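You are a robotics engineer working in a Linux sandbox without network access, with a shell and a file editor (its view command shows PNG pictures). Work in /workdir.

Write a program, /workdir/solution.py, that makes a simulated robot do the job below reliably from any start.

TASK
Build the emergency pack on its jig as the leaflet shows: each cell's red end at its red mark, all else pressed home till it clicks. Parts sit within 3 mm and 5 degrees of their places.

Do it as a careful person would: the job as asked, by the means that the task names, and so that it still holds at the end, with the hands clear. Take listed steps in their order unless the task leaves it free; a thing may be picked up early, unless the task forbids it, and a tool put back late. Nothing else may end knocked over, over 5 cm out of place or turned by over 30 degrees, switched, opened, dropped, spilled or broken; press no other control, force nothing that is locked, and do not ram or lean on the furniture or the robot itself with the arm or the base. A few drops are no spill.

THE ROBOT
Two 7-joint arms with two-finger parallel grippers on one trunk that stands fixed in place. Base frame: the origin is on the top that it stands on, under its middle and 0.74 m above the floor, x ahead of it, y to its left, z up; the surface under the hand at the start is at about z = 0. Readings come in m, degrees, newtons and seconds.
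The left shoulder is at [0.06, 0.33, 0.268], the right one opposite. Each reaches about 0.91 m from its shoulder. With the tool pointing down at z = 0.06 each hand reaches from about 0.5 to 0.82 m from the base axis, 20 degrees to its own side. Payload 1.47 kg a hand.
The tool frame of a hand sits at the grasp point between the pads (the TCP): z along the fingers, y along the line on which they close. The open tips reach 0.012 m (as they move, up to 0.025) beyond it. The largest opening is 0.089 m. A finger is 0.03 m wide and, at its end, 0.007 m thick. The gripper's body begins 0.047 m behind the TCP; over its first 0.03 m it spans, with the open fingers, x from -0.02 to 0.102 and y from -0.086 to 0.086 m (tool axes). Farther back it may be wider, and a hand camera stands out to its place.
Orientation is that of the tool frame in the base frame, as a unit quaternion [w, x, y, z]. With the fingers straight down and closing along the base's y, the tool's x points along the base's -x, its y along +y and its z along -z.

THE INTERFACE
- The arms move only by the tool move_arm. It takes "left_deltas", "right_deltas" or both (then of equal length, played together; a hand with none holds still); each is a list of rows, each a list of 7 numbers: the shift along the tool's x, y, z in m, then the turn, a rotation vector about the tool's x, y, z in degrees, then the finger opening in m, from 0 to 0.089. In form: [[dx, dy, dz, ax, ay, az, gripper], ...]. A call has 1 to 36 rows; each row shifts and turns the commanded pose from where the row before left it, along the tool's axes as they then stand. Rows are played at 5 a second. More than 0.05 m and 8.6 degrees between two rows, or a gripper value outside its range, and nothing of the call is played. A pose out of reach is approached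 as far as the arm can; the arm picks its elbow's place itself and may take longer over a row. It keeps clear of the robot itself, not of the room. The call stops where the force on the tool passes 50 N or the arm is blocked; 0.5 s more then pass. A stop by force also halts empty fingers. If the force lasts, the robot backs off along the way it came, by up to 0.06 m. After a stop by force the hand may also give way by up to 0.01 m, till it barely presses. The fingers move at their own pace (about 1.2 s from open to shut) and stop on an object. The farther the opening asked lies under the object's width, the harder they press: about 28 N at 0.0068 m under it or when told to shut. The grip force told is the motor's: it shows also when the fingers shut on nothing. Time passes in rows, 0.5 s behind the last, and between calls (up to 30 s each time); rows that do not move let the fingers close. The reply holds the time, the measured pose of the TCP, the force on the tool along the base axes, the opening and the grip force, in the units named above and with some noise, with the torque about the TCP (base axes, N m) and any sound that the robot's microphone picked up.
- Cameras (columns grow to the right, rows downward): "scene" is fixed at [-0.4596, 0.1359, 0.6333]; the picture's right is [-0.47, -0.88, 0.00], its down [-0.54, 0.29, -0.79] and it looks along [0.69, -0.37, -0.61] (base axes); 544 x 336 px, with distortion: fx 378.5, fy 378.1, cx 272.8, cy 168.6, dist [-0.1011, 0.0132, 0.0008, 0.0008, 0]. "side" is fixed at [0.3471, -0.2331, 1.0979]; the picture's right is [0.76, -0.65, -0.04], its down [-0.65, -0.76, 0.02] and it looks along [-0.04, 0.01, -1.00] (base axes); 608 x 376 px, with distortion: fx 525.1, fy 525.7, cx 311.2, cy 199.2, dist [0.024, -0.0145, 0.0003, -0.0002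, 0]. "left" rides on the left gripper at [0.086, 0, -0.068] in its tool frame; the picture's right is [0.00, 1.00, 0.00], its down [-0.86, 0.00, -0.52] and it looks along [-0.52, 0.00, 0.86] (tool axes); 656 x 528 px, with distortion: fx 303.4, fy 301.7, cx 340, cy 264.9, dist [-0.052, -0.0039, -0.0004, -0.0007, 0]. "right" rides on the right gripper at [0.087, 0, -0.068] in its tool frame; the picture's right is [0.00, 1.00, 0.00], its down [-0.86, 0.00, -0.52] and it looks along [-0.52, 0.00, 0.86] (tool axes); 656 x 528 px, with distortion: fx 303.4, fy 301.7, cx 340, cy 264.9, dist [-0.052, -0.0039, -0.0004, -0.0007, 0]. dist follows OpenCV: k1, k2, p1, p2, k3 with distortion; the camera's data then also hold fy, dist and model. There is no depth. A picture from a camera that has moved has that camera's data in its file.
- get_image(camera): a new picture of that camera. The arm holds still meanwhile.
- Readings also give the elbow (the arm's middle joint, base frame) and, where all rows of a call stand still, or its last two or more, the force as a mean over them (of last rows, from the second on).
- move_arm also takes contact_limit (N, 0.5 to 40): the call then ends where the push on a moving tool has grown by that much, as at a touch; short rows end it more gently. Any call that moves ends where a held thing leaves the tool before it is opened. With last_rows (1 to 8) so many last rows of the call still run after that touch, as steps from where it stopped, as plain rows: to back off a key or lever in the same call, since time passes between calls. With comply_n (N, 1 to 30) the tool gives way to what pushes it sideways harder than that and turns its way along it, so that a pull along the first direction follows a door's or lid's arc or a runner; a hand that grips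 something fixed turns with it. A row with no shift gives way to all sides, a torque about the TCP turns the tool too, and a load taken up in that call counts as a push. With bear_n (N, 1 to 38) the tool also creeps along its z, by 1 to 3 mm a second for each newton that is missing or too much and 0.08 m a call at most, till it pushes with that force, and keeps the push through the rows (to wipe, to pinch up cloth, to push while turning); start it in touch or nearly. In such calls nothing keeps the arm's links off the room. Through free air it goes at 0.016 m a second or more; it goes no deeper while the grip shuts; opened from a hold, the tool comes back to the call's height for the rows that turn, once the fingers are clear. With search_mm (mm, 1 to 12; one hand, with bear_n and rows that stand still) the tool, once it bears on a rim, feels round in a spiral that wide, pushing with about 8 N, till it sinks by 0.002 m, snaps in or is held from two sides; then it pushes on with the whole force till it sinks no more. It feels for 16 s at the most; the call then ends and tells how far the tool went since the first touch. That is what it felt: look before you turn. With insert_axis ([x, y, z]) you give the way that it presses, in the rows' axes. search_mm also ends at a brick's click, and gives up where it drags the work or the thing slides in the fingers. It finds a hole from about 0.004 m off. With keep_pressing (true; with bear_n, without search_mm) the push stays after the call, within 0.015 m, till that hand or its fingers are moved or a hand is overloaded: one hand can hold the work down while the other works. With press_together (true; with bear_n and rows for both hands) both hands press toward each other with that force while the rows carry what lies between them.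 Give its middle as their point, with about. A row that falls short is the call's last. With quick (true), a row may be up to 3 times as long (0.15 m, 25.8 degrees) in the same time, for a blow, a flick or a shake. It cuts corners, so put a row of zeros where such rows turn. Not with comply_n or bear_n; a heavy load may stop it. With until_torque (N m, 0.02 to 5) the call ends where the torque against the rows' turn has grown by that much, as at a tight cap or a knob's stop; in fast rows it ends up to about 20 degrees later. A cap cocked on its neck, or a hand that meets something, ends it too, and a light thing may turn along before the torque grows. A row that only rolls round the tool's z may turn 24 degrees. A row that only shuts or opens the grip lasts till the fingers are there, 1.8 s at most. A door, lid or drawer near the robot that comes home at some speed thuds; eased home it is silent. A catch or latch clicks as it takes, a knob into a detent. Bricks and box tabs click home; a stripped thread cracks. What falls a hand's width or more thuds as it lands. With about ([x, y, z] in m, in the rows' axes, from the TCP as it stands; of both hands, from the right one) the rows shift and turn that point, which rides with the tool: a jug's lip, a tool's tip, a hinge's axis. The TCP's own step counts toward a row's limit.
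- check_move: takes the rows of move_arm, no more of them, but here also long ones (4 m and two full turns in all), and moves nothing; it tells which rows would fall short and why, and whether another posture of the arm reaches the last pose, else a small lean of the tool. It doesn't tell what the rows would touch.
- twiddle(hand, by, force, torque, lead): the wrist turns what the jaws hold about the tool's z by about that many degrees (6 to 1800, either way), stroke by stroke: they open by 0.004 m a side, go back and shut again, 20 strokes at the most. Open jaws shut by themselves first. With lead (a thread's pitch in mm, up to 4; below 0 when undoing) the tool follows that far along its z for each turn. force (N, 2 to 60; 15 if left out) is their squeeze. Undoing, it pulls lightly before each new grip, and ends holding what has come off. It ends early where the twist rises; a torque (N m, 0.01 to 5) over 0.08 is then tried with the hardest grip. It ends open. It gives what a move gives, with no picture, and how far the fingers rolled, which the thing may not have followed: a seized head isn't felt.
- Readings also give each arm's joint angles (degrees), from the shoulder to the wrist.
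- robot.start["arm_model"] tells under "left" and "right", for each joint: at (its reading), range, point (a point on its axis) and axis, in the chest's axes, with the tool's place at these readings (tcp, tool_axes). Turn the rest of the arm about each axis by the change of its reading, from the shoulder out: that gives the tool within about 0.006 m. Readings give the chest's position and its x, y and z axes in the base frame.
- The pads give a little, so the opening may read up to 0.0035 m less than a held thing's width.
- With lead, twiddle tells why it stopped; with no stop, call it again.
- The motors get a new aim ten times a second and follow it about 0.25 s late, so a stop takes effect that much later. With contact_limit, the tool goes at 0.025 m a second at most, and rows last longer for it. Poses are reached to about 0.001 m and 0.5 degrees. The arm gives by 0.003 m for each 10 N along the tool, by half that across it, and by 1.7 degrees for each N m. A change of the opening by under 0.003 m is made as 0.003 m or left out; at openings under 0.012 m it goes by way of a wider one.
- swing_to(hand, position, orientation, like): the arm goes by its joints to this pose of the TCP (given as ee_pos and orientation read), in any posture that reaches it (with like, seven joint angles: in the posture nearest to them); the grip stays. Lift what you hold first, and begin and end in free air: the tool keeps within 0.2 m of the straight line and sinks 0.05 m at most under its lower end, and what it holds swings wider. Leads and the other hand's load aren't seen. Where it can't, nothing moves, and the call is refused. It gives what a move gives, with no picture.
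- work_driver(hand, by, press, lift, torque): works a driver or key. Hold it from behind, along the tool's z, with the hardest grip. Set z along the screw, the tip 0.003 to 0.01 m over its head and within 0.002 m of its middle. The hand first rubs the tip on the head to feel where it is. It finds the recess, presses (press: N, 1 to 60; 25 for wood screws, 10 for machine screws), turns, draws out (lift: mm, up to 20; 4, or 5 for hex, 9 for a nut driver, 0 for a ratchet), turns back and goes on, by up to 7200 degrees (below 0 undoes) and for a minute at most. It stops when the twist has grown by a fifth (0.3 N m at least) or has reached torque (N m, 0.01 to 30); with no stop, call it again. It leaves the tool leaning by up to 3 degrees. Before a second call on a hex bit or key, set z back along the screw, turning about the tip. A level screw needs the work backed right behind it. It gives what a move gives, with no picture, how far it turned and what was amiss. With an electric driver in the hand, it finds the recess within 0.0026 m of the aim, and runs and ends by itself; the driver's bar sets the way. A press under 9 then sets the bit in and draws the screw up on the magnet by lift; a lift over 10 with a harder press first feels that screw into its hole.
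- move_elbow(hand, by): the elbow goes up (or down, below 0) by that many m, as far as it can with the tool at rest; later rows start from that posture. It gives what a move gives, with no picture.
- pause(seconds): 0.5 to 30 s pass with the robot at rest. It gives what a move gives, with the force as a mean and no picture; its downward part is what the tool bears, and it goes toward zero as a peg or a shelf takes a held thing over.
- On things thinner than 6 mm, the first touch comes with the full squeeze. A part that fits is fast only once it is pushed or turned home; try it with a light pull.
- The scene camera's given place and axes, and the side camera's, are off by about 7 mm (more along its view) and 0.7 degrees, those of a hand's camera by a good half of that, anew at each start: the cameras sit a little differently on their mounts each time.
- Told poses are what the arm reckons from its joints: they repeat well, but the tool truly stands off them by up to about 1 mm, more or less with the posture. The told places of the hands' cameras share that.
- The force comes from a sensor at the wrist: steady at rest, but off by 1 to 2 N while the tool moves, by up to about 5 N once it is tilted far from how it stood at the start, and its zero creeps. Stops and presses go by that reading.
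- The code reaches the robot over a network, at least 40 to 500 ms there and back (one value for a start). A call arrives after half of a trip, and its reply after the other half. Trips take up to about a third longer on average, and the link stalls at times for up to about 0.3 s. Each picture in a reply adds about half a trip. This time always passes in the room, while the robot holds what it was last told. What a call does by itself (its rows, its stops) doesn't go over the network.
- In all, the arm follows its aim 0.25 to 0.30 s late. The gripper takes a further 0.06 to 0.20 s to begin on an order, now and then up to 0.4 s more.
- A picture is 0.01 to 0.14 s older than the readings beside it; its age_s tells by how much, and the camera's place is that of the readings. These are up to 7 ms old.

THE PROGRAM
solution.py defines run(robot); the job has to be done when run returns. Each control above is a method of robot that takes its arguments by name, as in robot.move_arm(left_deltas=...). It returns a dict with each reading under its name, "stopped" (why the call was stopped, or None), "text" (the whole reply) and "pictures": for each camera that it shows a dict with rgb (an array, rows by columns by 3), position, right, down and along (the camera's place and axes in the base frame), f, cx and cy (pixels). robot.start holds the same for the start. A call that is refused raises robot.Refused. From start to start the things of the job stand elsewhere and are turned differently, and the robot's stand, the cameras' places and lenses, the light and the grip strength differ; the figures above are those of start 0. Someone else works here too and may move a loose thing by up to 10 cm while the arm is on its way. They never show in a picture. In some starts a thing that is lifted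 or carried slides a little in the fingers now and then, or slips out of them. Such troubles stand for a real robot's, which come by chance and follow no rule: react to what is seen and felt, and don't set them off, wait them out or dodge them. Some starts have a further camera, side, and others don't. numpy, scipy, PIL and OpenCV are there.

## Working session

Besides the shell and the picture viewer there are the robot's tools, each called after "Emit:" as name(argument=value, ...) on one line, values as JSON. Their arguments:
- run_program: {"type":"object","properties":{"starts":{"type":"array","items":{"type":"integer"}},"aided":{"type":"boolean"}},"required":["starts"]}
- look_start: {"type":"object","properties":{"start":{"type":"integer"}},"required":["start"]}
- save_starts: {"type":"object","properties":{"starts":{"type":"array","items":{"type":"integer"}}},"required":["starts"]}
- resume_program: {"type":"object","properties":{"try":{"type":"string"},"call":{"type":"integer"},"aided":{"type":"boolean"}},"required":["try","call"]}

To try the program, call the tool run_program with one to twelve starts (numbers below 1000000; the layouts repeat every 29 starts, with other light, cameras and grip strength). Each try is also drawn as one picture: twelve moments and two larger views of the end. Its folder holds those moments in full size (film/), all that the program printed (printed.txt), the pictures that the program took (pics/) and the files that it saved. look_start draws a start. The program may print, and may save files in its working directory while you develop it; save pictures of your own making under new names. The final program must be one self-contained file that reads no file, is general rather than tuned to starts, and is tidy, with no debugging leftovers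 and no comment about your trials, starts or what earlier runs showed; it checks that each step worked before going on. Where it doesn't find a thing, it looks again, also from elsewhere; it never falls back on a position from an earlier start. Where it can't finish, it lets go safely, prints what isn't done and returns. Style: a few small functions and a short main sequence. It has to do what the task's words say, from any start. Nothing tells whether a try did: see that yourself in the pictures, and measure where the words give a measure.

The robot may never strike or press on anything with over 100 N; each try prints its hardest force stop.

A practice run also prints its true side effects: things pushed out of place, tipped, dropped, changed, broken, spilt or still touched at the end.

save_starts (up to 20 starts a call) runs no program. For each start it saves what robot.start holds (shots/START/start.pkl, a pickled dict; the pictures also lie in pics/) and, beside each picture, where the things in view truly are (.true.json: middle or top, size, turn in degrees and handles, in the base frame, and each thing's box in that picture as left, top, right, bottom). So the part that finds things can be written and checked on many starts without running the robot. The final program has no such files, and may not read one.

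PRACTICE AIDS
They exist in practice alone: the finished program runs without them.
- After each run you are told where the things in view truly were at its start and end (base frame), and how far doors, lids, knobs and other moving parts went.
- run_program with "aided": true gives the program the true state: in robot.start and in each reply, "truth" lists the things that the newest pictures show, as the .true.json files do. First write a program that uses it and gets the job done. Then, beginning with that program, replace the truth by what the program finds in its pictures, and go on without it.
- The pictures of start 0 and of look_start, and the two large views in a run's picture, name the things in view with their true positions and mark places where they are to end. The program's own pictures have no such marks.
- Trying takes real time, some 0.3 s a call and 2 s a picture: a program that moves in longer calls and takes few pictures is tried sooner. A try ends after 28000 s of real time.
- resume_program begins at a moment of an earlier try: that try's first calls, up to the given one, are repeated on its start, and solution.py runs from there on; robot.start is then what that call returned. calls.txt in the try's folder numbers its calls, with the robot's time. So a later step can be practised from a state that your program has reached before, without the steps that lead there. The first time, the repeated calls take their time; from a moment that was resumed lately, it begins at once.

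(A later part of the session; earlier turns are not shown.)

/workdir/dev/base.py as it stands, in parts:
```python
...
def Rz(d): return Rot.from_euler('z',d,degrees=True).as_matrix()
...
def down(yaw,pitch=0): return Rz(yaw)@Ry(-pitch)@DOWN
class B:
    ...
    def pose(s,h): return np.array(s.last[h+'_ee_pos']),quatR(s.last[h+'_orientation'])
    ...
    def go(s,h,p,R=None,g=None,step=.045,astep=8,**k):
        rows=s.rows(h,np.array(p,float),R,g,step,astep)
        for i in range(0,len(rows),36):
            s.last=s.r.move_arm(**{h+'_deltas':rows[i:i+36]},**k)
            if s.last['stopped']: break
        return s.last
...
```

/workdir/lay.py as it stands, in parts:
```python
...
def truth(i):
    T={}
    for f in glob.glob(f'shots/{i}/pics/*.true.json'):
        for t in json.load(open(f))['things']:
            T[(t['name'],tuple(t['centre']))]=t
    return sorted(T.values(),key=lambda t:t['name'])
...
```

```bash
cd /workdir; ls runs/004_start8/film; python3 -c "
import cv2, numpy as np, pickle
for i in range(40):
    s=pickle.load(open(f'shots/{i}/start.pkl','rb'))
    o=[]
    for c in ['left','right']:
        im=s['pictures'][c]['rgb'].astype(np.float32)
        g=im.mean(2); hp=g-cv2.GaussianBlur(g,(0,0),1.5)
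        o.append((c,np.round(np.median(im[:250].reshape(-1,3),0)),round(float(np.median(abs(hp))),2),round(float(np.percentile(abs(hp),99.5)),1)))
    print(i,o)
"
```

```text
00_0s.png
01_0s.png
02_5s.png
03_5s.png
04_11s.png
05_11s.png
06_16s.png
07_16s.png
08_23s.png
09_23s.png
10_25s.png
11_25s.png
0 [('left', array([46., 68., 89.], dtype=float32), 0.69, 34.7), ('right', array([ 67., 100., 121.], dtype=float32), 1.08, 29.8)]
1 [('left', array([ 77., 108., 135.], dtype=float32), 1.03, 39.4), ('right', array([ 66.,  94., 119.], dtype=float32), 0.93, 46.2)]
2 [('left', array([ 79., 100., 123.], dtype=float32), 1.33, 19.4), ('right', array([ 76., 105., 135.], dtype=float32), 1.8, 53.6)]
3 [('left', array([ 72., 106., 137.], dtype=float32), 1.51, 49.9), ('right', array([ 66.,  99., 132.], dtype=float32), 0.63, 23.4)]
4 [('left', array([ 73., 106., 139.], dtype=float32), 0.81, 48.9), ('right', array([ 64.,  94., 122.], dtype=float32), 0.59, 26.5)]
5 [('left', array([ 57.,  82., 108.], dtype=float32), 0.76, 18.2), ('right', array([ 69.,  84., 101.], dtype=float32), 1.18, 30.6)]
6 [('left', array([ 66.,  99., 137.], dtype=float32), 0.79, 36.4), ('right', array([ 58.,  85., 115.], dtype=float32), 0.62, 20.3)]
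7 [('left', array([ 58.,  86., 115.], dtype=float32), 1.26, 23.5), ('right', array([ 69.,  98., 130.], dtype=float32), 0.89, 37.6)]
8 [('left', array([ 54.,  81., 109.], dtype=float32), 1.53, 47.9), ('right', array([ 59.,  88., 115.], dtype=float32), 0.58, 32.1)]
9 [('left', array([ 58.,  89., 123.], dtype=float32), 1.66, 31.8), ('right', array([111., 112., 121.], dtype=float32), 0.65, 36.3)]
10 [('left', array([ 71.,  96., 123.], dtype=float32), 0.65, 21.3), ('right', array([ 59.,  84., 107.], dtype=float32), 0.9, 29.8)]
11 [('left', array([ 64.,  95., 134.], dtype=float32), 1.69, 34.4), ('right', array([ 67.,  96., 128.], dtype=float32), 1.24, 22.9)]
12 [('left', array([ 72., 108., 122.], dtype=float32), 0.66, 38.2), ('right', array([ 66.,  95., 121.], dtype=float32), 0.65, 24.7)]
13 [('left', array([ 72.,  97., 119.], dtype=float32), 0.85, 26.2), ('right', array([ 76., 109., 130.], dtype=float32), 0.64, 25.2)]
14 [('left', array([ 70.,  90., 104.], dtype=float32), 0.85, 22.4), ('right', array([ 65.,  90., 112.], dtype=float32), 1.32, 28.6)]
15 [('left', array([ 75.,  98., 118.], dtype=float32), 0.88, 43.9), ('right', array([54., 75., 94.], dtype=float32), 1.16, 32.9)]
16 [('left', array([ 66.,  95., 136.], dtype=float32), 0.73, 25.1), ('right', array([ 56.,  83., 113.], dtype=float32), 0.7, 47.2)]
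17 [('left', array([ 73.,  95., 118.], dtype=float32), 1.3, 31.0), ('right', array([ 91., 112., 123.], dtype=float32), 1.65, 30.3)]
18 [('left', array([ 64.,  93., 123.], dtype=float32), 1.08, 22.0), ('right', array([ 77., 106., 119.], dtype=float32), 0.92, 30.9)]
19 [('left', array([ 64.,  82., 101.], dtype=float32), 1.45, 29.8), ('right', array([42., 64., 87.], dtype=float32), 0.99, 22.7)]
20 [('left', array([ 52.,  81., 111.], dtype=float32), 1.54, 22.6), ('right', array([53., 79., 97.], dtype=float32), 0.79, 22.0)]
21 [('left', array([ 91.,  91., 111.], dtype=float32), 1.13, 45.0), ('right', array([108., 108., 111.], dtype=float32), 0.76, 28.6)]
22 [('left', array([ 82., 108., 132.], dtype=float32), 0.95, 34.4), ('right', array([ 56.,  80., 104.], dtype=float32), 1.11, 32.4)]
23 [('left', array([ 82., 119., 154.], dtype=float32), 0.82, 48.4), ('right', array([ 61.,  89., 117.], dtype=float32), 0.79, 38.5)]
24 [('left', array([ 58.,  86., 123.], dtype=float32), 0.69, 41.2), ('right', array([ 79., 109., 138.], dtype=float32), 0.89, 25.7)]
25 [('left', array([ 77., 110., 144.], dtype=float32), 1.37, 33.7), ('right', array([ 73., 105., 139.], dtype=float32), 0.68, 53.1)]
26 [('left', array([ 84., 105., 124.], dtype=float32), 1.33, 52.6), ('right', array([ 70.,  95., 123.], dtype=float32), 0.6, 32.5)]
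27 [('left', array([ 68., 101., 141.], dtype=float32), 1.19, 33.6), ('right', array([ 57.,  80., 109.], dtype=float32), 0.69, 29.4)]
28 [('left', array([112., 114., 141.], dtype=float32), 0.73, 31.5), ('right', array([ 82., 112., 136.], dtype=float32), 0.59, 22.7)]
29 [('left', array([ 56.,  82., 106.], dtype=float32), 1.52, 24.5), ('right', array([ 59.,  90., 127.], dtype=float32), 1.23, 19.3)]
30 [('left', array([ 67.,  92., 112.], dtype=float32), 0.64, 32.6), ('right', array([ 61.,  88., 106.], dtype=float32), 1.15, 46.8)]
31 [('left', array([ 60.,  88., 117.], dtype=float32), 1.82, 37.8), ('right', array([ 68.,  94., 112.], dtype=float32), 0.91, 26.5)]
32 [('left', array([ 60.,  87., 120.], dtype=float32), 1.44, 38.1), ('right', array([50., 73., 97.], dtype=float32), 1.3, 16.8)]
33 [('left', array([ 60.,  87., 116.], dtype=float32), 0.84, 31.4), ('right', array([52., 76., 97.], dtype=float32), 0.83, 30.0)]
34 [('left', array([ 55.,  79., 105.], dtype=float32), 0.8, 28.6), ('right', array([ 56.,  80., 105.], dtype=float32), 1.45, 26.9)]
35 [('left', array([ 58.,  82., 103.], dtype=float32), 1.1, 20.8), ('right', array([57., 79., 93.], dtype=float32), 0.86, 26.7)]
36 [('left', array([ 72., 105., 143.], dtype=float32), 0.55, 20.2), ('right', array([ 62.,  93., 125.], dtype=float32), 0.83, 19.8)]
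37 [('left', array([ 67.,  97., 127.], dtype=float32), 0.77, 50.5), ('right', array([58., 82., 99.], dtype=float32), 1.09, 39.8)]
38 [('left', array([ 79.,  99., 130.], dtype=float32), 0.67, 23.1), ('right', array([ 69.,  94., 112.], dtype=float32), 1.53, 22.4)]
39 [('left', array([ 75., 107., 141.], dtype=float32), 1.32, 24.7), ('right', array([ 64.,  91., 114.], dtype=float32), 1.62, 31.1)]
```

```bash
cd /workdir; cat >> dev/base.py <<'E'
CAMP=np.array([.0865,0,-.068])
BASE={'left':np.array([.06,.33]),'right':np.array([.06,-.33])}
def yaw_of(R): return np.degrees(np.arctan2(-R[0,1],R[1,1]))
def wrap(a): return (a+180)%360-180
def look_pose(t,yaw,pitch,dist,ang):
    R=down(yaw,pitch); a=np.radians(ang)
    d=R@np.array([-np.sin(a),0,np.cos(a)])
    return np.array(t)-d*dist-R@CAMP,R
def travel(b,h,p,R,zsafe=.12,g=None):
    p0,R0=b.pose(h); j=b.last[h+'_joint angles']
    if g is not None: b.grip[h]=g
    az=lambda q: np.degrees(np.arctan2(q[1]-BASE[h][1],q[0]-BASE[h][0]))
    rad=lambda q: np.linalg.norm(q[:2]-BASE[h])
    y0=yaw_of(R0); rel0=(y0-az(p0))%360
    if j[6]*(rel0-180)>0 and abs(j[6])>60 and abs(rel0-180)>60: rel0+= 360 if rel0<180 else -360
    rel1=(yaw_of(R)-az(p))%360
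    T0=Rz(-y0)@R0; T1=Rz(-yaw_of(R))@R
    rv=Rot.from_matrix(T0.T@T1).as_rotvec()
    n=int(max(abs(rel1-rel0+az(p)-az(p0))/7,abs(rel1-rel0)/7,np.linalg.norm(p-p0)/.03,np.degrees(np.linalg.norm(rv))/6))+2
    z=max(zsafe,p[2],p0[2])
    P=[(p0,R0)]
    for zz in np.linspace(p0[2],z,int((z-p0[2])/.04)+2)[1:]: P.append((np.r_[p0[:2],zz],R0))
    for s in np.linspace(0,1,n+1)[1:]:
        a=az(p0)+(az(p)-az(p0))*s; r=rad(p0)+(rad(p)-rad(p0))*s
        P.append((np.r_[BASE[h]+r*np.array([np.cos(np.radians(a)),np.sin(np.radians(a))]),z],Rz(a+rel0+(rel1-rel0)*s)@T0@Rot.from_rotvec(rv*s).as_matrix()))
    for zz in np.linspace(z,p[2],int((z-p[2])/.03)+2)[1:]: P.append((np.r_[p[:2],zz],R))
    rows=[]
    for (a,Ra),(c,Rc) in zip(P,P[1:]):
        rv=Rot.from_matrix(Ra.T@Rc).as_rotvec(); m=int(max(np.linalg.norm(c-a)/.049,np.degrees(np.linalg.norm(rv))/8.5))+1
        for i in range(m):
            rows.append([*map(float,(Ra@Rot.from_rotvec(rv*i/m).as_matrix()).T@(c-a)/m),*map(float,np.degrees(rv)/m),b.grip[h]])
    for i in range(0,len(rows),36):
        b.last=b.r.move_arm(**{h+'_deltas':rows[i:i+36]})
        if b.last['stopped']: print('STOP',b.last['text']); break
    q,Q=b.pose(h)
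    print(h,np.round(p,3),'err',np.round(1e3*(q-p),1),round(np.degrees(Rot.from_matrix(Q.T@R).magnitude()),1),b.last[h+'_joint angles'],b.last['stopped'])
def snap(b,c,name,store):
    p=dict(b.r.get_image(camera=c)['pictures'][c]); p['hand']=c; p['read']={k:v for k,v in b.last.items() if k not in('pictures',)}
    store.append((name,p))
E
cat dev/base.py > solution.py; cat >> solution.py <<'E'
def run(robot):
    b=B(robot); S=[]
    print(robot.start['truth'])
    T={}
    for t in robot.start['truth']: T.setdefault(t['name'],[]).append(t)
    b.go('right',[.4,-.3,.3])
    h='left'
    def see(name,t,yaws,pitch=15,dist=.085,ang=15):
        for y in yaws:
            p,R=look_pose(t,y,pitch,dist,ang)
            if p[2]<.045: p[2]=.045
            travel(b,h,p,R,.09); snap(b,h,name,S)
    see('board',[.33,.34,.005],[50,140,230,320],-10,.12,15)
    see('cord',[.37,.48,.005],[90,180,270,340],-12,.09,25)
    see('orange',[.46,.18,.005],[96,186,276],-12,.09,25)
    see('fuse',[.22,.35,.005],[270,197,107],-5,.11,25)
    see('case',[.15,.11,.005],[260,170],0,.13,10)
    see('case',[.16,.03,.005],[260,170],0,.13,10)
    pickle.dump(S,open('S.pkl','wb'))
E
```

```text
(no output)
```

Emit:
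run_program(starts=[4], aided=true)

```text
start 4: the program ran to its end; ended at 45 s after 40 calls; force stops 0; side effects: none; picture: runs/005_start4/film.png
truly, at the start (base frame, m): white pack case middle [0.162, 0.033, 0.008], turned 77.0 degrees; charger board middle [0.328, 0.341, 0.01], turned 97.0 degrees; yellow cell middle [0.259, -0.146, 0.015], turned -83.0 degrees; yellow cell middle [0.265, -0.194, 0.015], turned -83.0 degrees; yellow cell middle [0.271, -0.242, 0.015], turned -83.0 degrees; blue relay middle [0.168, 0.285, 0.009], turned -170.0 degrees; red fuse middle [0.216, 0.349, 0.006], turned -163.0 degrees; orange mains terminal middle [0.463, 0.184, 0.007], turned -84.0 degrees; green lamp terminal middle [0.473, -0.002, 0.007], turned 145.0 degrees; cord grip middle [0.368, 0.479, 0.006], turned -179.0 degrees; cord grip middle [0.206, 0.21, 0.006], turned 113.0 degrees; long pack lid middle [0.493, -0.309, 0.015], turned 110.0 degrees; grey terminal cover middle [0.319, -0.35, 0.015], turned -34.0 degrees; red test button middle [0.44, -0.146, 0.007], turned -101.0 degrees; green charge lens middle [0.406, -0.179, 0.007], turned -109.0 degrees; emergency pack leaflet middle [0.647, 0.03, 0.133], turned -77.0 degrees
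truly, at the end (base frame, m): white pack case middle [0.162, 0.033, 0.008], turned 77.0 degrees; charger board middle [0.328, 0.341, 0.01], turned 97.0 degrees; yellow cell middle [0.259, -0.146, 0.015], turned -83.0 degrees; yellow cell middle [0.265, -0.194, 0.015], turned -83.0 degrees; yellow cell middle [0.271, -0.242, 0.015], turned -83.0 degrees; blue relay middle [0.168, 0.285, 0.009], turned -170.0 degrees; red fuse middle [0.216, 0.349, 0.006], turned -163.0 degrees; orange mains terminal middle [0.463, 0.184, 0.007], turned -84.0 degrees; green lamp terminal middle [0.473, -0.002, 0.007], turned 145.0 degrees; cord grip middle [0.368, 0.479, 0.006], turned -179.0 degrees; long pack lid middle [0.493, -0.309, 0.015], turned 110.0 degrees; grey terminal cover middle [0.319, -0.35, 0.015], turned -34.0 degrees; red test button middle [0.44, -0.146, 0.007], turned -101.0 degrees; green charge lens middle [0.406, -0.179, 0.007], turned -109.0 degrees
6, 0.058, 0.03], 'yaw': -34.0, 'tilt': 0, 'foot_top_z': [0.0, 0.03]}, {'name': 'red test button', 'centre': [0.44, -0.146, 0.007], 'size': [0.016, 0.016, 0.014], 'yaw': -101.0, 'tilt': 0, 'foot_top_z': [0.0, 0.014]}, {'name': 'green charge lens', 'centre': [0.406, -0.179, 0.007], 'size': [0.016, 0.016, 0.014], 'yaw': -109.0, 'tilt': 0, 'foot_top_z': [0.0, 0.014]}, {'name': 'emergency pack leaflet', 'centre': [0.647, 0.03, 0.133], 'size': [0.42, 0.193, 0.265], 'yaw': -77.0, 'tilt': 0, 'foot_top_z': [0.0, 0.265]}]
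left [0.37  0.388 0.045] err [ 20.5 -98.9 305.6] 135.1 [146.9, -97.3, -23.6, 110.5, -63.1, 156.2, -175.4] None
left [0.282 0.38  0.045] err [109.1 -91.1 305.6] 135.1 [146.9, -97.3, -23.6, 110.6, -63.1, 156.2, -175.4] None
left [0.29  0.292 0.045] err [100.1  -2.6 305.3] 45.1 [146.9, -97.4, -23.5, 110.7, -62.9, 156.3, -175.6] None
left [0.378 0.3   0.045] err [-0.5  1.1  0.3] 0.3 [99.9, -96.1, -82.8, 144.2, -83.6, 108.6, -155.2] None
left [0.37  0.53  0.045] err [  12.1 -212.9   46.4] 152.2 [107.2, -115.2, -68.2, 143.9, -88.1, 133.6, -175.3] None
left [0.32  0.48  0.045] err [  62.3 -162.8   46.3] 117.8 [107.2, -115.3, -68.2, 143.9, -88.1, 133.6, -175.3] None
left [0.37  0.43  0.045] err [  12.1 -112.6   46.4] 27.8 [107.2, -115.3, -68.2, 143.9, -88.1, 133.6, -175.3] None
left [0.417 0.463 0.045] err [0.  0.4 0.3] 0.4 [85.4, -96.1, -82.4, 130.9, -86.1, 111.5, -163.4] None
left [0.455 0.23  0.045] err [-30.7 218.3  45.4] 133.0 [92.2, -102.7, -72.2, 130.8, -87.3, 124.1, -175.2] None
left [0.41  0.175 0.045] err [ 13.7 272.6  45.4] 136.6 [93.9, -107.6, -70.0, 131.0, -89.9, 128.7, -175.4] None
left [0.465 0.13  0.045] err [-38.2 310.3  44. ] 45.6 [94.3, -104.9, -71.5, 130.7, -88.7, 126.0, -175.4] None
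left [0.22  0.307 0.045] err [189.7 109.4  46.3] 47.3 [97.8, -115.7, -66.5, 135.6, -92.0, 135.8, -175.4] None
left [0.179 0.338 0.045] err [228.8  77.3  46.4] 119.4 [97.8, -115.6, -66.6, 136.0, -91.8, 135.8, -175.4] None
left [0.208 0.391 0.045] err [199.3  23.1  47.3] 150.7 [97.8, -115.5, -66.5, 136.1, -91.4, 135.8, -175.1] None
left [0.139 0.047 0.065] err [-1.4  0.5 -1.8] 0.5 [153.9, -94.9, -80.4, 156.3, -83.2, 98.6, -150.1] None
left [0.087 0.121 0.065] err [ 29.4 -47.7  25.6] 57.6 [159.5, -115.7, -71.6, 159.7, -82.4, 120.6, -175.3] None
left [ 0.149 -0.033  0.065] err [-0.8 -0.  -0. ] 0.3 [169.9, -95.1, -81.1, 140.6, -86.1, 99.8, -149.6] None
left [0.097 0.041 0.065] err [ 29.4 -47.3  26.1] 58.9 [175.3, -115.7, -70.3, 145.3, -90.0, 122.3, -175.2] None
```

```bash
cd /workdir; sed -i 's/if j\[6\]\*(rel0-180)>0 and/if j[6]*(rel0-180)<0 and/' dev/base.py
cat dev/base.py > solution.py; cat >> solution.py <<'E'
def run(robot):
    b=B(robot); S=[]
    b.go('right',[.4,-.3,.3])
    h='left'
    def see(name,t,yaws,pitch=15,dist=.085,ang=15):
        for y in yaws:
            p,R=look_pose(t,y,pitch,dist,ang)
            if p[2]<.045: p[2]=.045
            travel(b,h,p,R,.09); snap(b,h,name,S)
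    see('board',[.33,.34,.005],[50,140,230,320],-10,.12,15)
    see('cord',[.37,.48,.005],[340,270,180,90],-12,.09,25)
    see('orange',[.46,.18,.005],[96,186,276],-12,.09,25)
    see('fuse',[.22,.35,.005],[270,197,107],-5,.11,25)
    see('case',[.18,.11,.005],[80,170],0,.13,10)
    see('case',[.16,.03,.005],[170,80],0,.13,10)
    travel(b,h,np.array([.35,.3,.3]),down(90))
    h='right'
    see('case',[.145,-.05,.005],[170,260,350],0,.13,10)
    see('cells',[.265,-.194,.01],[0,90,180,270],0,.14,15)
    see('button',[.44,-.146,.005],[270,180],-12,.09,25)
    see('green',[.473,-.002,.005],[145,235,325],-12,.09,25)
    see('cover',[.319,-.35,.015],[326,236,146,56],0,.14,35)
    see('lid',[.493,-.309,.015],[110,200,290],0,.2,20)
    see('jig',[.35,.03,.005],[100,190,280],0,.25,15)
    pickle.dump(S,open('S.pkl','wb'))
E
```

```text
(no output)
```

Emit:
run_program(starts=[4], aided=true)

```text
start 4: the program ran to its end; ended at 124 s after 86 calls; force stops 0; side effects: none; picture: runs/006_start4/film.png
truly, at the start (base frame, m): white pack case middle [0.162, 0.033, 0.008], turned 77.0 degrees; charger board middle [0.328, 0.341, 0.01], turned 97.0 degrees; yellow cell middle [0.259, -0.146, 0.015], turned -83.0 degrees; yellow cell middle [0.265, -0.194, 0.015], turned -83.0 degrees; yellow cell middle [0.271, -0.242, 0.015], turned -83.0 degrees; blue relay middle [0.168, 0.285, 0.009], turned -170.0 degrees; red fuse middle [0.216, 0.349, 0.006], turned -163.0 degrees; orange mains terminal middle [0.463, 0.184, 0.007], turned -84.0 degrees; green lamp terminal middle [0.473, -0.002, 0.007], turned 145.0 degrees; cord grip middle [0.368, 0.479, 0.006], turned -179.0 degrees; cord grip middle [0.206, 0.21, 0.006], turned 113.0 degrees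; long pack lid middle [0.493, -0.309, 0.015], turned 110.0 degrees; grey terminal cover middle [0.319, -0.35, 0.015], turned -34.0 degrees; red test button middle [0.44, -0.146, 0.007], turned -101.0 degrees; green charge lens middle [0.406, -0.179, 0.007], turned -109.0 degrees; emergency pack leaflet middle [0.647, 0.03, 0.133], turned -77.0 degrees
truly, at the end (base frame, m): white pack case middle [0.162, 0.033, 0.008], turned 77.0 degrees; charger board middle [0.328, 0.341, 0.01], turned 97.0 degrees; yellow cell middle [0.259, -0.146, 0.015], turned -83.0 degrees; yellow cell middle [0.265, -0.194, 0.015], turned -83.0 degrees; blue relay middle [0.168, 0.285, 0.009], turned -170.0 degrees; red fuse middle [0.216, 0.349, 0.006], turned -163.0 degrees; orange mains terminal middle [0.475, 0.251, 0.007], turned -85.0 degrees; green lamp terminal middle [0.473, -0.002, 0.007], turned 145.0 degrees; cord grip middle [0.368, 0.479, 0.006], turned -179.0 degrees; cord grip middle [0.206, 0.21, 0.006], turned 113.0 degrees; long pack lid middle [0.493, -0.309, 0.015], turned 110.0 degrees; grey terminal cover middle [0.319, -0.35, 0.015], turned -34.0 degrees; red test button middle [0.44, -0.146, 0.007], turned -101.0 degrees; green charge lens middle [0.406, -0.179, 0.007], turned -109.0 degrees; emergency pack leaflet middle [0.647, 0.03, 0.133], turned -77.0 degrees
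23.8 [148.5, -115.3, -48.7, 148.3, -67.1, 134.2, -175.4] None
right [ 0.514 -0.031  0.045] err [-265.8 -107.6  126.5] 146.5 [148.3, -115.8, -50.4, 148.9, -68.3, 134.0, -175.2] None
right [ 0.324 -0.353  0.062] err [-76.7 216.2 110.7] 146.5 [148.8, -115.3, -50.2, 149.0, -68.3, 133.9, -175.8] None
right [ 0.316 -0.355  0.062] err [-68.8 218.2 111.9] 123.4 [149.5, -115.7, -49.7, 148.9, -68.2, 134.5, -175.3] None
right [ 0.314 -0.347  0.062] err [-67.2 208.6 112.5] 33.5 [149.7, -115.2, -49.7, 148.5, -67.7, 134.6, -175.0] None
STOP time_s: 115.0
left_ee_pos: [0.3475, 0.2996, 0.3004]
left_orientation: [-0.001, 0.708, -0.706, -0.001]
left_ft_force: [0.1, 0.3, -0.1]
left_moment: [-0.04, 0.01, 0.0]
left_opening: 0.0887
left_grasp_force: 0.2
left_joint angles: [116.1, -94.3, -37.7, 129.2, -54.1, 131.3, -12.8]
left_elbow: [0.219, 0.5809, 0.2868]
right_ee_pos: [0.2872, -0.1798, 0.1734]
right_orientation: [0.011, 0.745, -0.667, 0.009]
right_ft_force: [-0.2, 0.3, -0.2]
right_moment: [-0.04, -0.03, 0.0]
right_opening: 0.0887
right_grasp_force: 0.1
right_joint angles: [135.6, -114.5, -50.8, 148.3, -68.3, 132.5, -172.8]
right_elbow: [0.2892, -0.4971, 0.177]
right joints allow a turn about the tool's z of: [360.0, 0.0]
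the right upper arm leant on something, up to 50 N
chest position: [-0.0001, 0.0001, 0.268]
chest axes: [[1.0, 0.0, 0.0], [0.0, 1.0, 0.0], [0.0, 0.0, 1.0]]
hardest press of base, trunk or arm so far: 62 N
stops so far: 2
stopped in row 6 (right hand): the arm was blocked (upper arm on something outside); the commanded pose is now the measured one
right [ 0.322 -0.345  0.062] err [-35.3 165.1 111.7] 40.4 [135.6, -114.5, -50.8, 148.3, -68.3, 132.5, -172.8] stopped in row 6 (right hand): the arm was blocked (upper arm on something outside); the commanded pose is now the measured one
right [ 0.487 -0.292  0.135] err [-186.3  110.1   39.3] 13.3 [136.5, -115.8, -50.1, 146.5, -70.1, 134.4, -175.2] None
right [ 0.476 -0.315  0.135] err [-175.5  133.1   39.3] 102.7 [136.5, -115.8, -50.1, 146.6, -70.1, 134.5, -175.7] None
right [ 0.499 -0.326  0.135] err [-198.5  145.4   40.2] 167.2 [137.0, -115.0, -50.2, 146.1, -69.8, 134.5, -175.3] None
right [0.346 0.051 0.178] err [ -2.1 -66.3   0.8] 1.0 [172.6, -115.6, -47.4, 122.6, -92.6, 139.0, -175.3] None
right [0.329 0.026 0.178] err [ 15.6 -41.5   0.7] 90.7 [172.4, -115.6, -47.4, 122.8, -92.6, 139.0, -175.3] None
right [0.354 0.009 0.178] err [ -9.7 -23.8   0.7] 179.3 [172.4, -115.6, -47.4, 122.8, -92.6, 139.0, -175.3] None
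```

```bash
cd /workdir; grep -E '^(left|right) \[' runs/006_start4/printed.txt | cut -c1-130 | head -36; ls runs/006_start4
```

```text
left [0.37  0.388 0.045] err [ 0.9 -0.2  0.3] 0.3 [71.6, -44.6, -90.9, 149.2, -50.9, 54.2, -106.5] None
left [0.282 0.38  0.045] err [-0.9 -0.  -0.6] 0.2 [16.2, -40.1, -59.0, 179.0, -50.0, 31.7, -31.4] None
left [0.29  0.292 0.045] err [ 0.2 -0.7 -0.3] 0.3 [20.0, -27.0, -10.7, 178.5, -31.5, 26.7, 88.4] None
left [0.378 0.3   0.045] err [-0.7  0.1  0.6] 0.3 [10.5, -1.4, -2.7, 152.2, -8.6, 37.8, 154.9] None
left [0.417 0.463 0.045] err [1.  0.2 0.4] 0.3 [-2.8, 9.6, -14.2, 138.5, -7.7, 42.0, 149.2] None
left [0.37  0.43  0.045] err [-0.3 -0.6  0.3] 0.1 [-1.4, -5.6, -13.9, 159.6, -30.6, 25.7, 102.5] None
left [0.32  0.48  0.045] err [ 0.1  0.  -0.1] 0.1 [17.2, -21.1, -64.6, 169.3, -41.6, 15.5, -7.4] None
left [0.37  0.53  0.045] err [-0.1 -0.5 -0.1] 0.1 [59.0, -46.9, -98.6, 140.0, -48.7, 53.0, -92.3] None
left [0.455 0.23  0.045] err [-0.   0.6  0. ] 0.2 [111.0, -32.3, -106.4, 142.8, -38.9, 31.5, -48.3] None
left [0.41  0.175 0.045] err [-0.4  0.3 -0.4] 0.2 [69.8, 2.2, -45.8, 155.3, -19.6, 13.4, 48.9] None
left [0.465 0.13  0.045] err [0.3 0.2 0.4] 0.3 [70.1, 24.2, -40.9, 125.5, 8.9, 43.4, 119.7] None
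left [0.22  0.307 0.045] err [ 0.9 -1.9  8. ] 0.4 [61.7, -115.4, -82.5, 181.6, -84.5, 119.4, 152.4] None
left [0.179 0.338 0.045] err [ 38.3 -28.1  45.1] 66.6 [68.3, -111.1, -64.1, 178.3, -67.2, 116.4, 149.3] None
left [0.208 0.391 0.045] err [ 10.  -81.3  45. ] 156.2 [68.3, -111.1, -64.2, 178.3, -67.3, 116.4, 148.8] None
left [0.191 0.173 0.065] err [-0.3  0.3 -0. ] 0.2 [107.5, -95.4, -76.1, 173.5, -76.9, 96.9, 1.2] None
left [0.117 0.121 0.065] err [-0.2 -0.1 -0.6] 0.3 [128.3, -69.9, -70.1, 172.3, -67.6, 72.9, 110.8] None
left [0.097 0.041 0.065] err [ 0.6 -0.   0.4] 0.0 [153.6, -57.3, -78.3, 158.5, -66.6, 64.0, 120.1] None
left [0.171 0.093 0.065] err [-0.1  0.3  0.2] 0.5 [133.9, -80.4, -78.2, 163.0, -75.9, 83.9, 16.8] None
left [0.35 0.3  0.3 ] err [-2.3  0.1  0.5] 0.2 [116.1, -94.5, -37.6, 129.2, -54.1, 131.4, -12.8] None
right [ 0.082 -0.039  0.065] err [ 94.7 -13.  234.7] 39.7 [175.2, -92.0, -39.9, 128.2, -55.1, 128.4, -175.3] None
right [ 0.134 -0.113  0.065] err [ 41.6  59.9 234.6] 129.2 [175.3, -92.1, -39.8, 128.4, -54.9, 128.4, -175.5] None
right [ 0.208 -0.061  0.065] err [-35.1   7.1 108.4] 140.8 [172.6, -115.7, -51.0, 145.1, -72.9, 133.1, -175.6] None
right [ 0.315 -0.194  0.077] err [-143.5  140.8   97.9] 131.3 [173.2, -115.1, -51.0, 144.5, -72.3, 133.0, -175.5] None
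right [ 0.265 -0.144  0.077] err [-6.4  7.5 96.7] 3.0 [137.3, -105.2, -54.9, 149.4, -66.6, 120.7, -164.7] stopped in row 10 (right
right [ 0.215 -0.194  0.077] err [33.7 46.9 98.4] 70.4 [144.9, -116.0, -49.4, 150.2, -66.9, 132.5, -175.2] None
right [ 0.265 -0.244  0.077] err [-16.2  97.   99.1] 160.0 [145.1, -115.7, -49.2, 150.0, -66.8, 132.5, -175.6] None
right [ 0.44  -0.196  0.045] err [-192.3   50.2  132.3] 159.5 [145.7, -115.0, -49.3, 149.6, -66.4, 132.4, -175.5] None
right [ 0.39  -0.146  0.045] err [-141.9    1.   132.5] 69.7 [146.6, -115.4, -49.0, 149.6, -66.8, 133.2, -175.5] None
right [0.432 0.027 0.045] err [-181.9 -168.8  133.4] 35.0 [148.3, -115.7, -48.7, 148.5, -67.2, 134.4, -175.4] None
right [ 0.444 -0.043  0.045] err [-193.8  -98.1  134.3] 123.8 [148.5, -115.3, -48.7, 148.3, -67.1, 134.2, -175.4] None
right [ 0.514 -0.031  0.045] err [-265.8 -107.6  126.5] 146.5 [148.3, -115.8, -50.4, 148.9, -68.3, 134.0, -175.2] None
right [ 0.324 -0.353  0.062] err [-76.7 216.2 110.7] 146.5 [148.8, -115.3, -50.2, 149.0, -68.3, 133.9, -175.8] None
right [ 0.316 -0.355  0.062] err [-68.8 218.2 111.9] 123.4 [149.5, -115.7, -49.7, 148.9, -68.2, 134.5, -175.3] None
right [ 0.314 -0.347  0.062] err [-67.2 208.6 112.5] 33.5 [149.7, -115.2, -49.7, 148.5, -67.7, 134.6, -175.0] None
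right [ 0.322 -0.345  0.062] err [-35.3 165.1 111.7] 40.4 [135.6, -114.5, -50.8, 148.3, -68.3, 132.5, -172.8] stopped in row 6 (ri
right [ 0.487 -0.292  0.135] err [-186.3  110.1   39.3] 13.3 [136.5, -115.8, -50.1, 146.5, -70.1, 134.4, -175.2] None
S.pkl
calls.txt
film
film.png
pics
printed.txt
solution.py
```

```bash
cd /workdir; cat > dev/mont.py <<'E'
import pickle,sys,cv2,numpy as np
def montage(ims,cols,out,scale=1):
    h=max(i.shape[0] for i in ims); w=max(i.shape[1] for i in ims)
    ims=[cv2.copyMakeBorder(i,0,h-i.shape[0],0,w-i.shape[1],0) for i in ims]
    while len(ims)%cols: ims.append(np.zeros_like(ims[0]))
    m=np.vstack([np.hstack(ims[r:r+cols]) for r in range(0,len(ims),cols)])
    if scale!=1: m=cv2.resize(m,None,fx=scale,fy=scale,interpolation=cv2.INTER_CUBIC if scale>1 else cv2.INTER_AREA)
    cv2.imwrite(out,m[...,::-1])
def crop(im,x,y,w,h,s=1,gain=1):
    c=cv2.convertScaleAbs(im[max(0,y):y+h,max(0,x):x+w],alpha=gain)
    return cv2.resize(c,None,fx=s,fy=s,interpolation=cv2.INTER_CUBIC)
E
python3 -c "
import sys; sys.path.insert(0,'dev')
from mont import *
S=pickle.load(open('runs/006_start4/S.pkl','rb'))
montage([crop(S[i][1]['rgb'],190,50,300,260,2,1.2) for i in range(4)]+[crop(S[i][1]['rgb'],280,180,120,104,5,2.5) for i in range(4,6)],3,'view/a.png')
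montage([crop(S[i][1]['rgb'],280,180,120,104,4,2.5) for i in range(6,8)]+[crop(S[i][1]['rgb'],280,180,120,104,4,1.3) for i in range(8,12)],3,'view/b.png')
montage([S[i][1]['rgb'][:400] for i in range(14,18)],2,'view/c.png',1.4)
"
```

```text
(no output)
```

View /workdir/view/a.png

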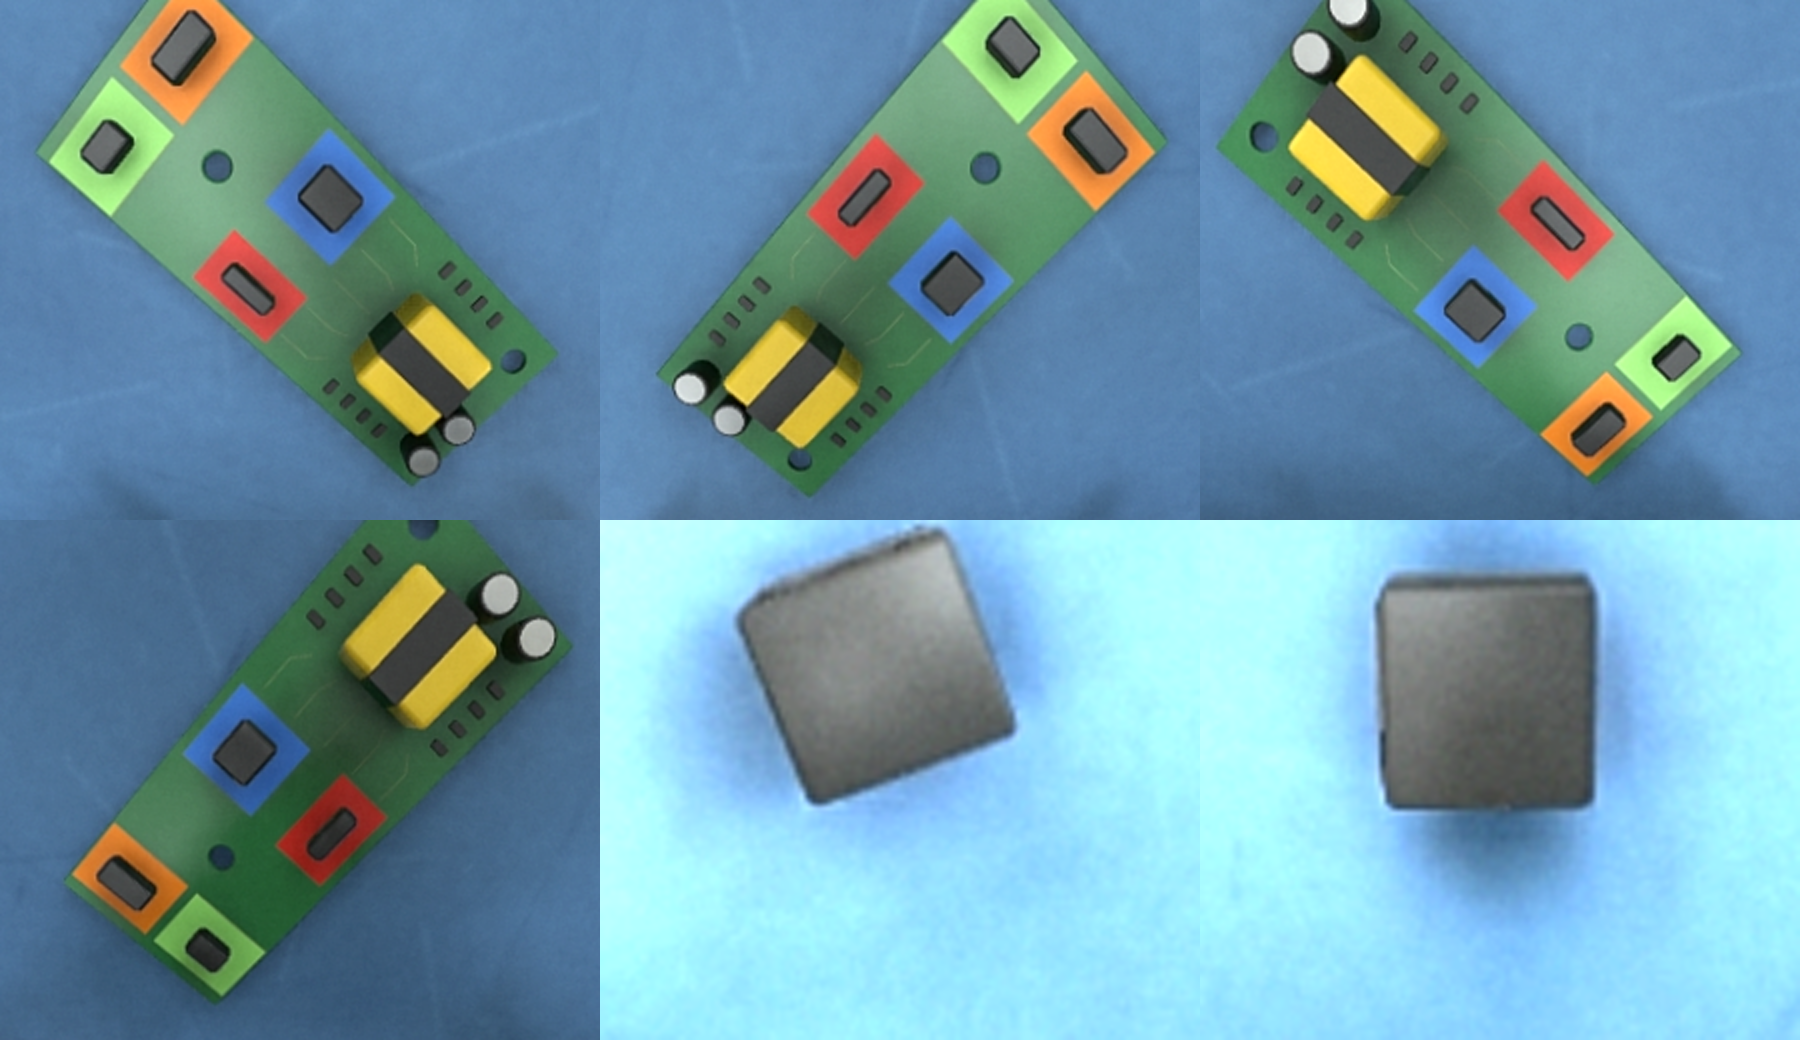

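View /workdir/view/c.png

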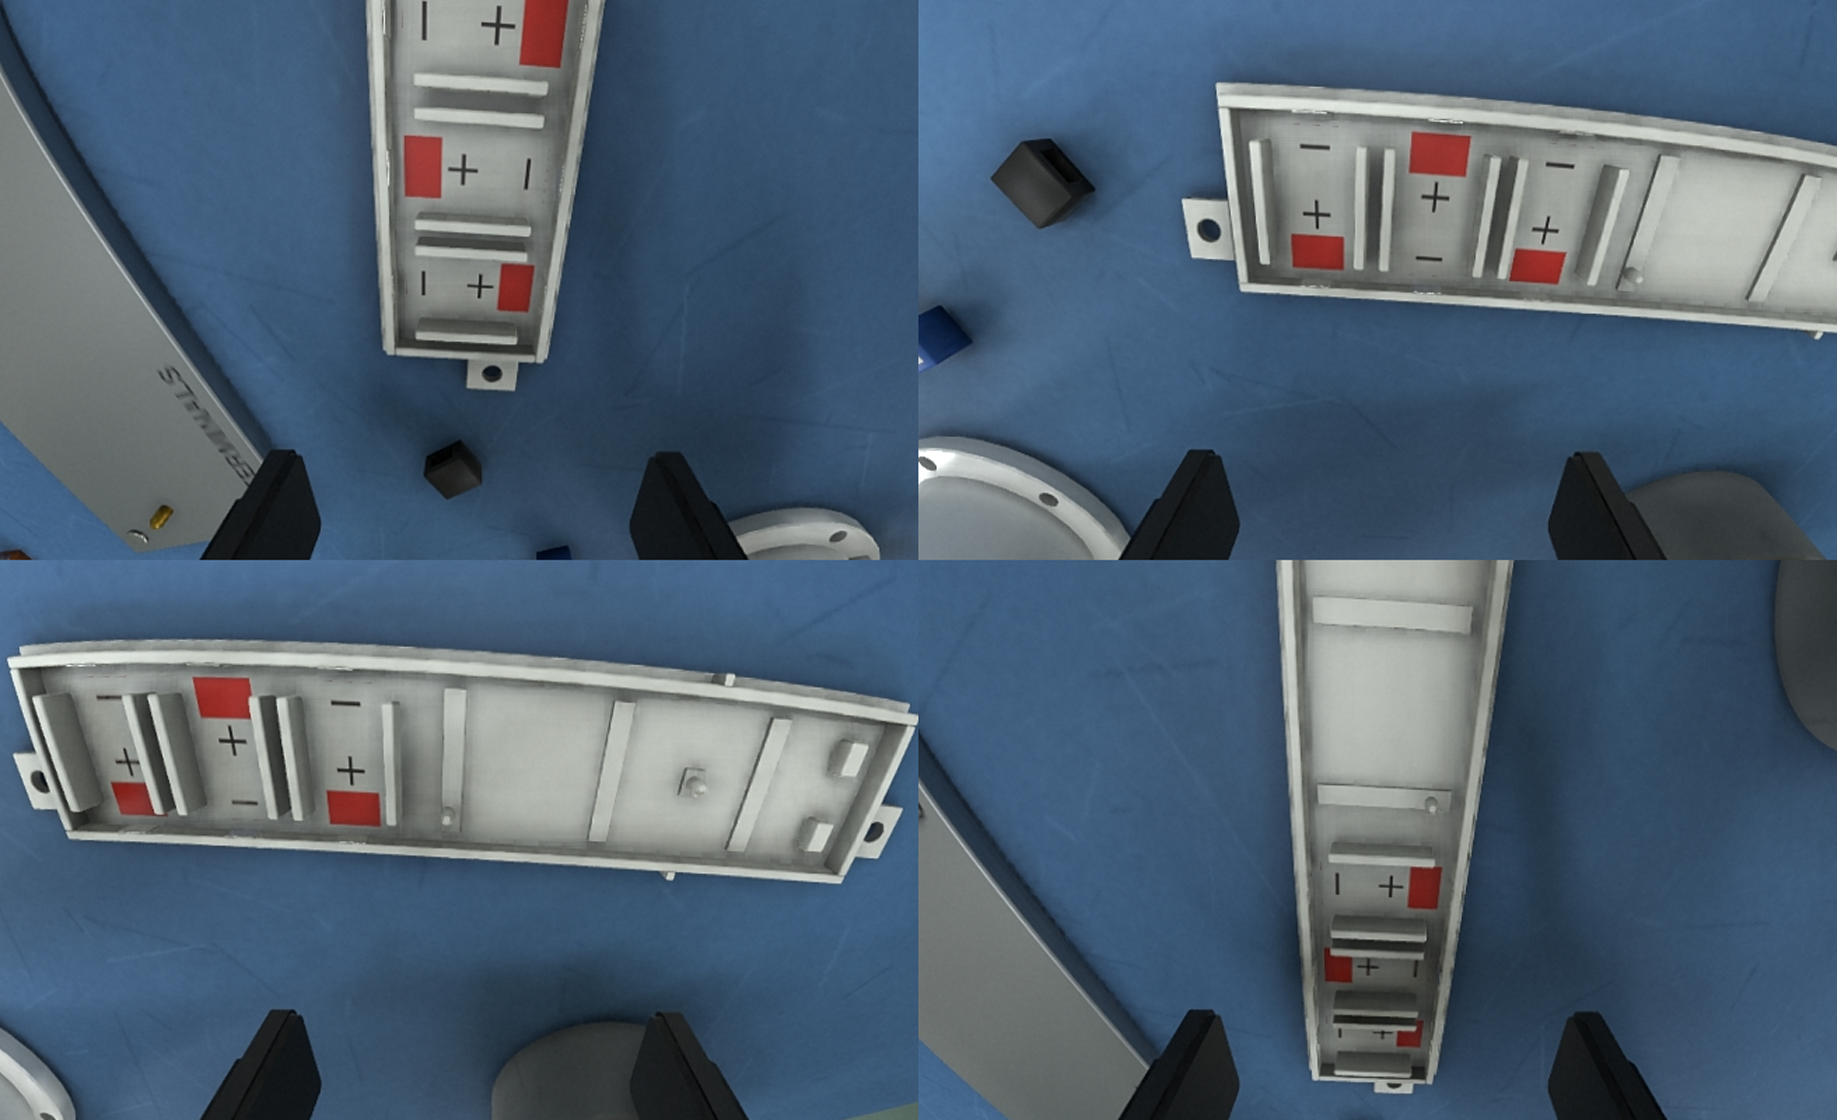

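```bash
cd /workdir; cat > dev/cam.py <<'E'
import numpy as np, cv2
class Pic:
    def __init__(s,p):
        s.rgb=p['rgb']; s.pos=np.array(p['position'],float)
        A=np.array([p['right'],p['down'],p['along']],float).T
        u,_,vt=np.linalg.svd(A); s.R=u@vt
        s.f=np.array([p['f'],p.get('fy',p['f'])]); s.c=np.array([p['cx'],p['cy']]); s.dist=np.array(p.get('dist',[0]*5),float)
    def project(s,P):
        q=(np.asarray(P,float)-s.pos)@s.R
        z=np.maximum(q[...,2],1e-4); x=q[...,0]/z; y=q[...,1]/z
        k1,k2,p1,p2,k3=s.dist; r2=np.minimum(x*x+y*y,3.)
        k=1+r2*(k1+r2*(k2+r2*k3))
        return np.stack([x*k+2*p1*x*y+p2*(r2+2*x*x),y*k+p1*(r2+2*y*y)+2*p2*x*y],-1)*s.f+s.c
    def rays(s,uv):
        K=np.array([[s.f[0],0,s.c[0]],[0,s.f[1],s.c[1]],[0,0,1]])
        uv=np.asarray(uv,float)
        n=cv2.undistortPointsIter(uv.reshape(-1,1,2),K,s.dist,None,None,(3,30,1e-8)).reshape(-1,2)
        return (np.c_[n,np.ones(len(n))]@s.R.T).reshape(uv.shape[:-1]+(3,))
    def ground(s,uv,z=0):
        d=s.rays(uv); return s.pos+d*((z-s.pos[2])/d[...,2])[...,None]
    def sample(s,P):
        uv=s.project(P).astype(np.float32)
        return cv2.remap(s.rgb,uv[...,0],uv[...,1],cv2.INTER_LINEAR)
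E
python3 -c "
import sys; sys.path.insert(0,'dev')
from mont import *; from cam import *; import lay
for i in (0,1,2):
  a,b=lay.truth(i),lay.truth(i+29)
  print([(t['name'][:9],t['centre'][:2],t['yaw']) for t in a if t['name'][:5] in('white','emerg','blue ')],[(t['name'][:9],t['centre'][:2],t['yaw']) for t in b if t['name'][:5] in('white','emerg','blue ')])
xs=np.arange(1.05,-.25,-.004); ys=np.arange(.85,-.85,-.004)
G=np.stack([*np.meshgrid(xs,ys,indexing='ij'),np.zeros((len(xs),len(ys)))],-1)
ims=[]
for i in range(29):
    s=pickle.load(open(f'shots/{i}/start.pkl','rb'))
    out=np.zeros(G.shape,np.uint8); have=np.zeros(G.shape[:2],bool)
    for c in ['side','scene','left','right']:
        im=Pic(s['pictures'][c]).sample(G); f=im.astype(int)
        blue=cv2.morphologyEx(((f[...,2]>f[...,0]*1.35)&(f[...,2]>f[...,1]*1.13)&(f[...,2]>45)).astype(np.uint8),cv2.MORPH_CLOSE,np.ones((3,3)))>0
        hole=cv2.morphologyEx(blue.astype(np.uint8),cv2.MORPH_CLOSE,np.ones((29,29)))>0
        m=blue|(hole&(c in('left','right')))|(~have&(f.sum(2)>0))
        out[m]=im[m]; have|=blue
    for p,r in [((.06,.33),.06),((.06,-.33),.06),((0,0),.03)]: cv2.circle(out,(int((.85-p[1])/.004),int((1.05-p[0])/.004)),int(r/.004),(255,0,255),1)
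    for t in lay.truth(i): cv2.circle(out,(int((.85-t['centre'][1])/.004),int((1.05-t['centre'][0])/.004)),2,(255,255,0),-1)
    cv2.putText(out,str(i),(5,25),0,0.8,(0,255,255),2); ims.append(out)
montage(ims,6,'view/a.png',.78)
"
```

```text
[('blue rela', [0.221, -0.012], 63.0), ('emergency', [0.495, 0.058], -44.0), ('white pac', [0.169, -0.284], -46.0)] [('blue rela', [0.221, -0.012], 63.0), ('emergency', [0.495, 0.058], -44.0), ('white pac', [0.169, -0.284], -46.0)]
[('emergency', [0.617, 0.02], -90.0), ('white pac', [0.216, -0.002], -87.0)] [('blue rela', [0.092, -0.018], 75.0), ('emergency', [0.617, 0.019], -90.0), ('white pac', [0.216, -0.002], -87.0)]
[('blue rela', [0.439, 0.244], 23.0), ('emergency', [0.638, -0.048], -90.0), ('white pac', [0.234, -0.048], -89.0)] [('blue rela', [0.439, 0.244], 23.0), ('emergency', [0.638, -0.048], -90.0), ('white pac', [0.234, -0.048], -89.0)]
```

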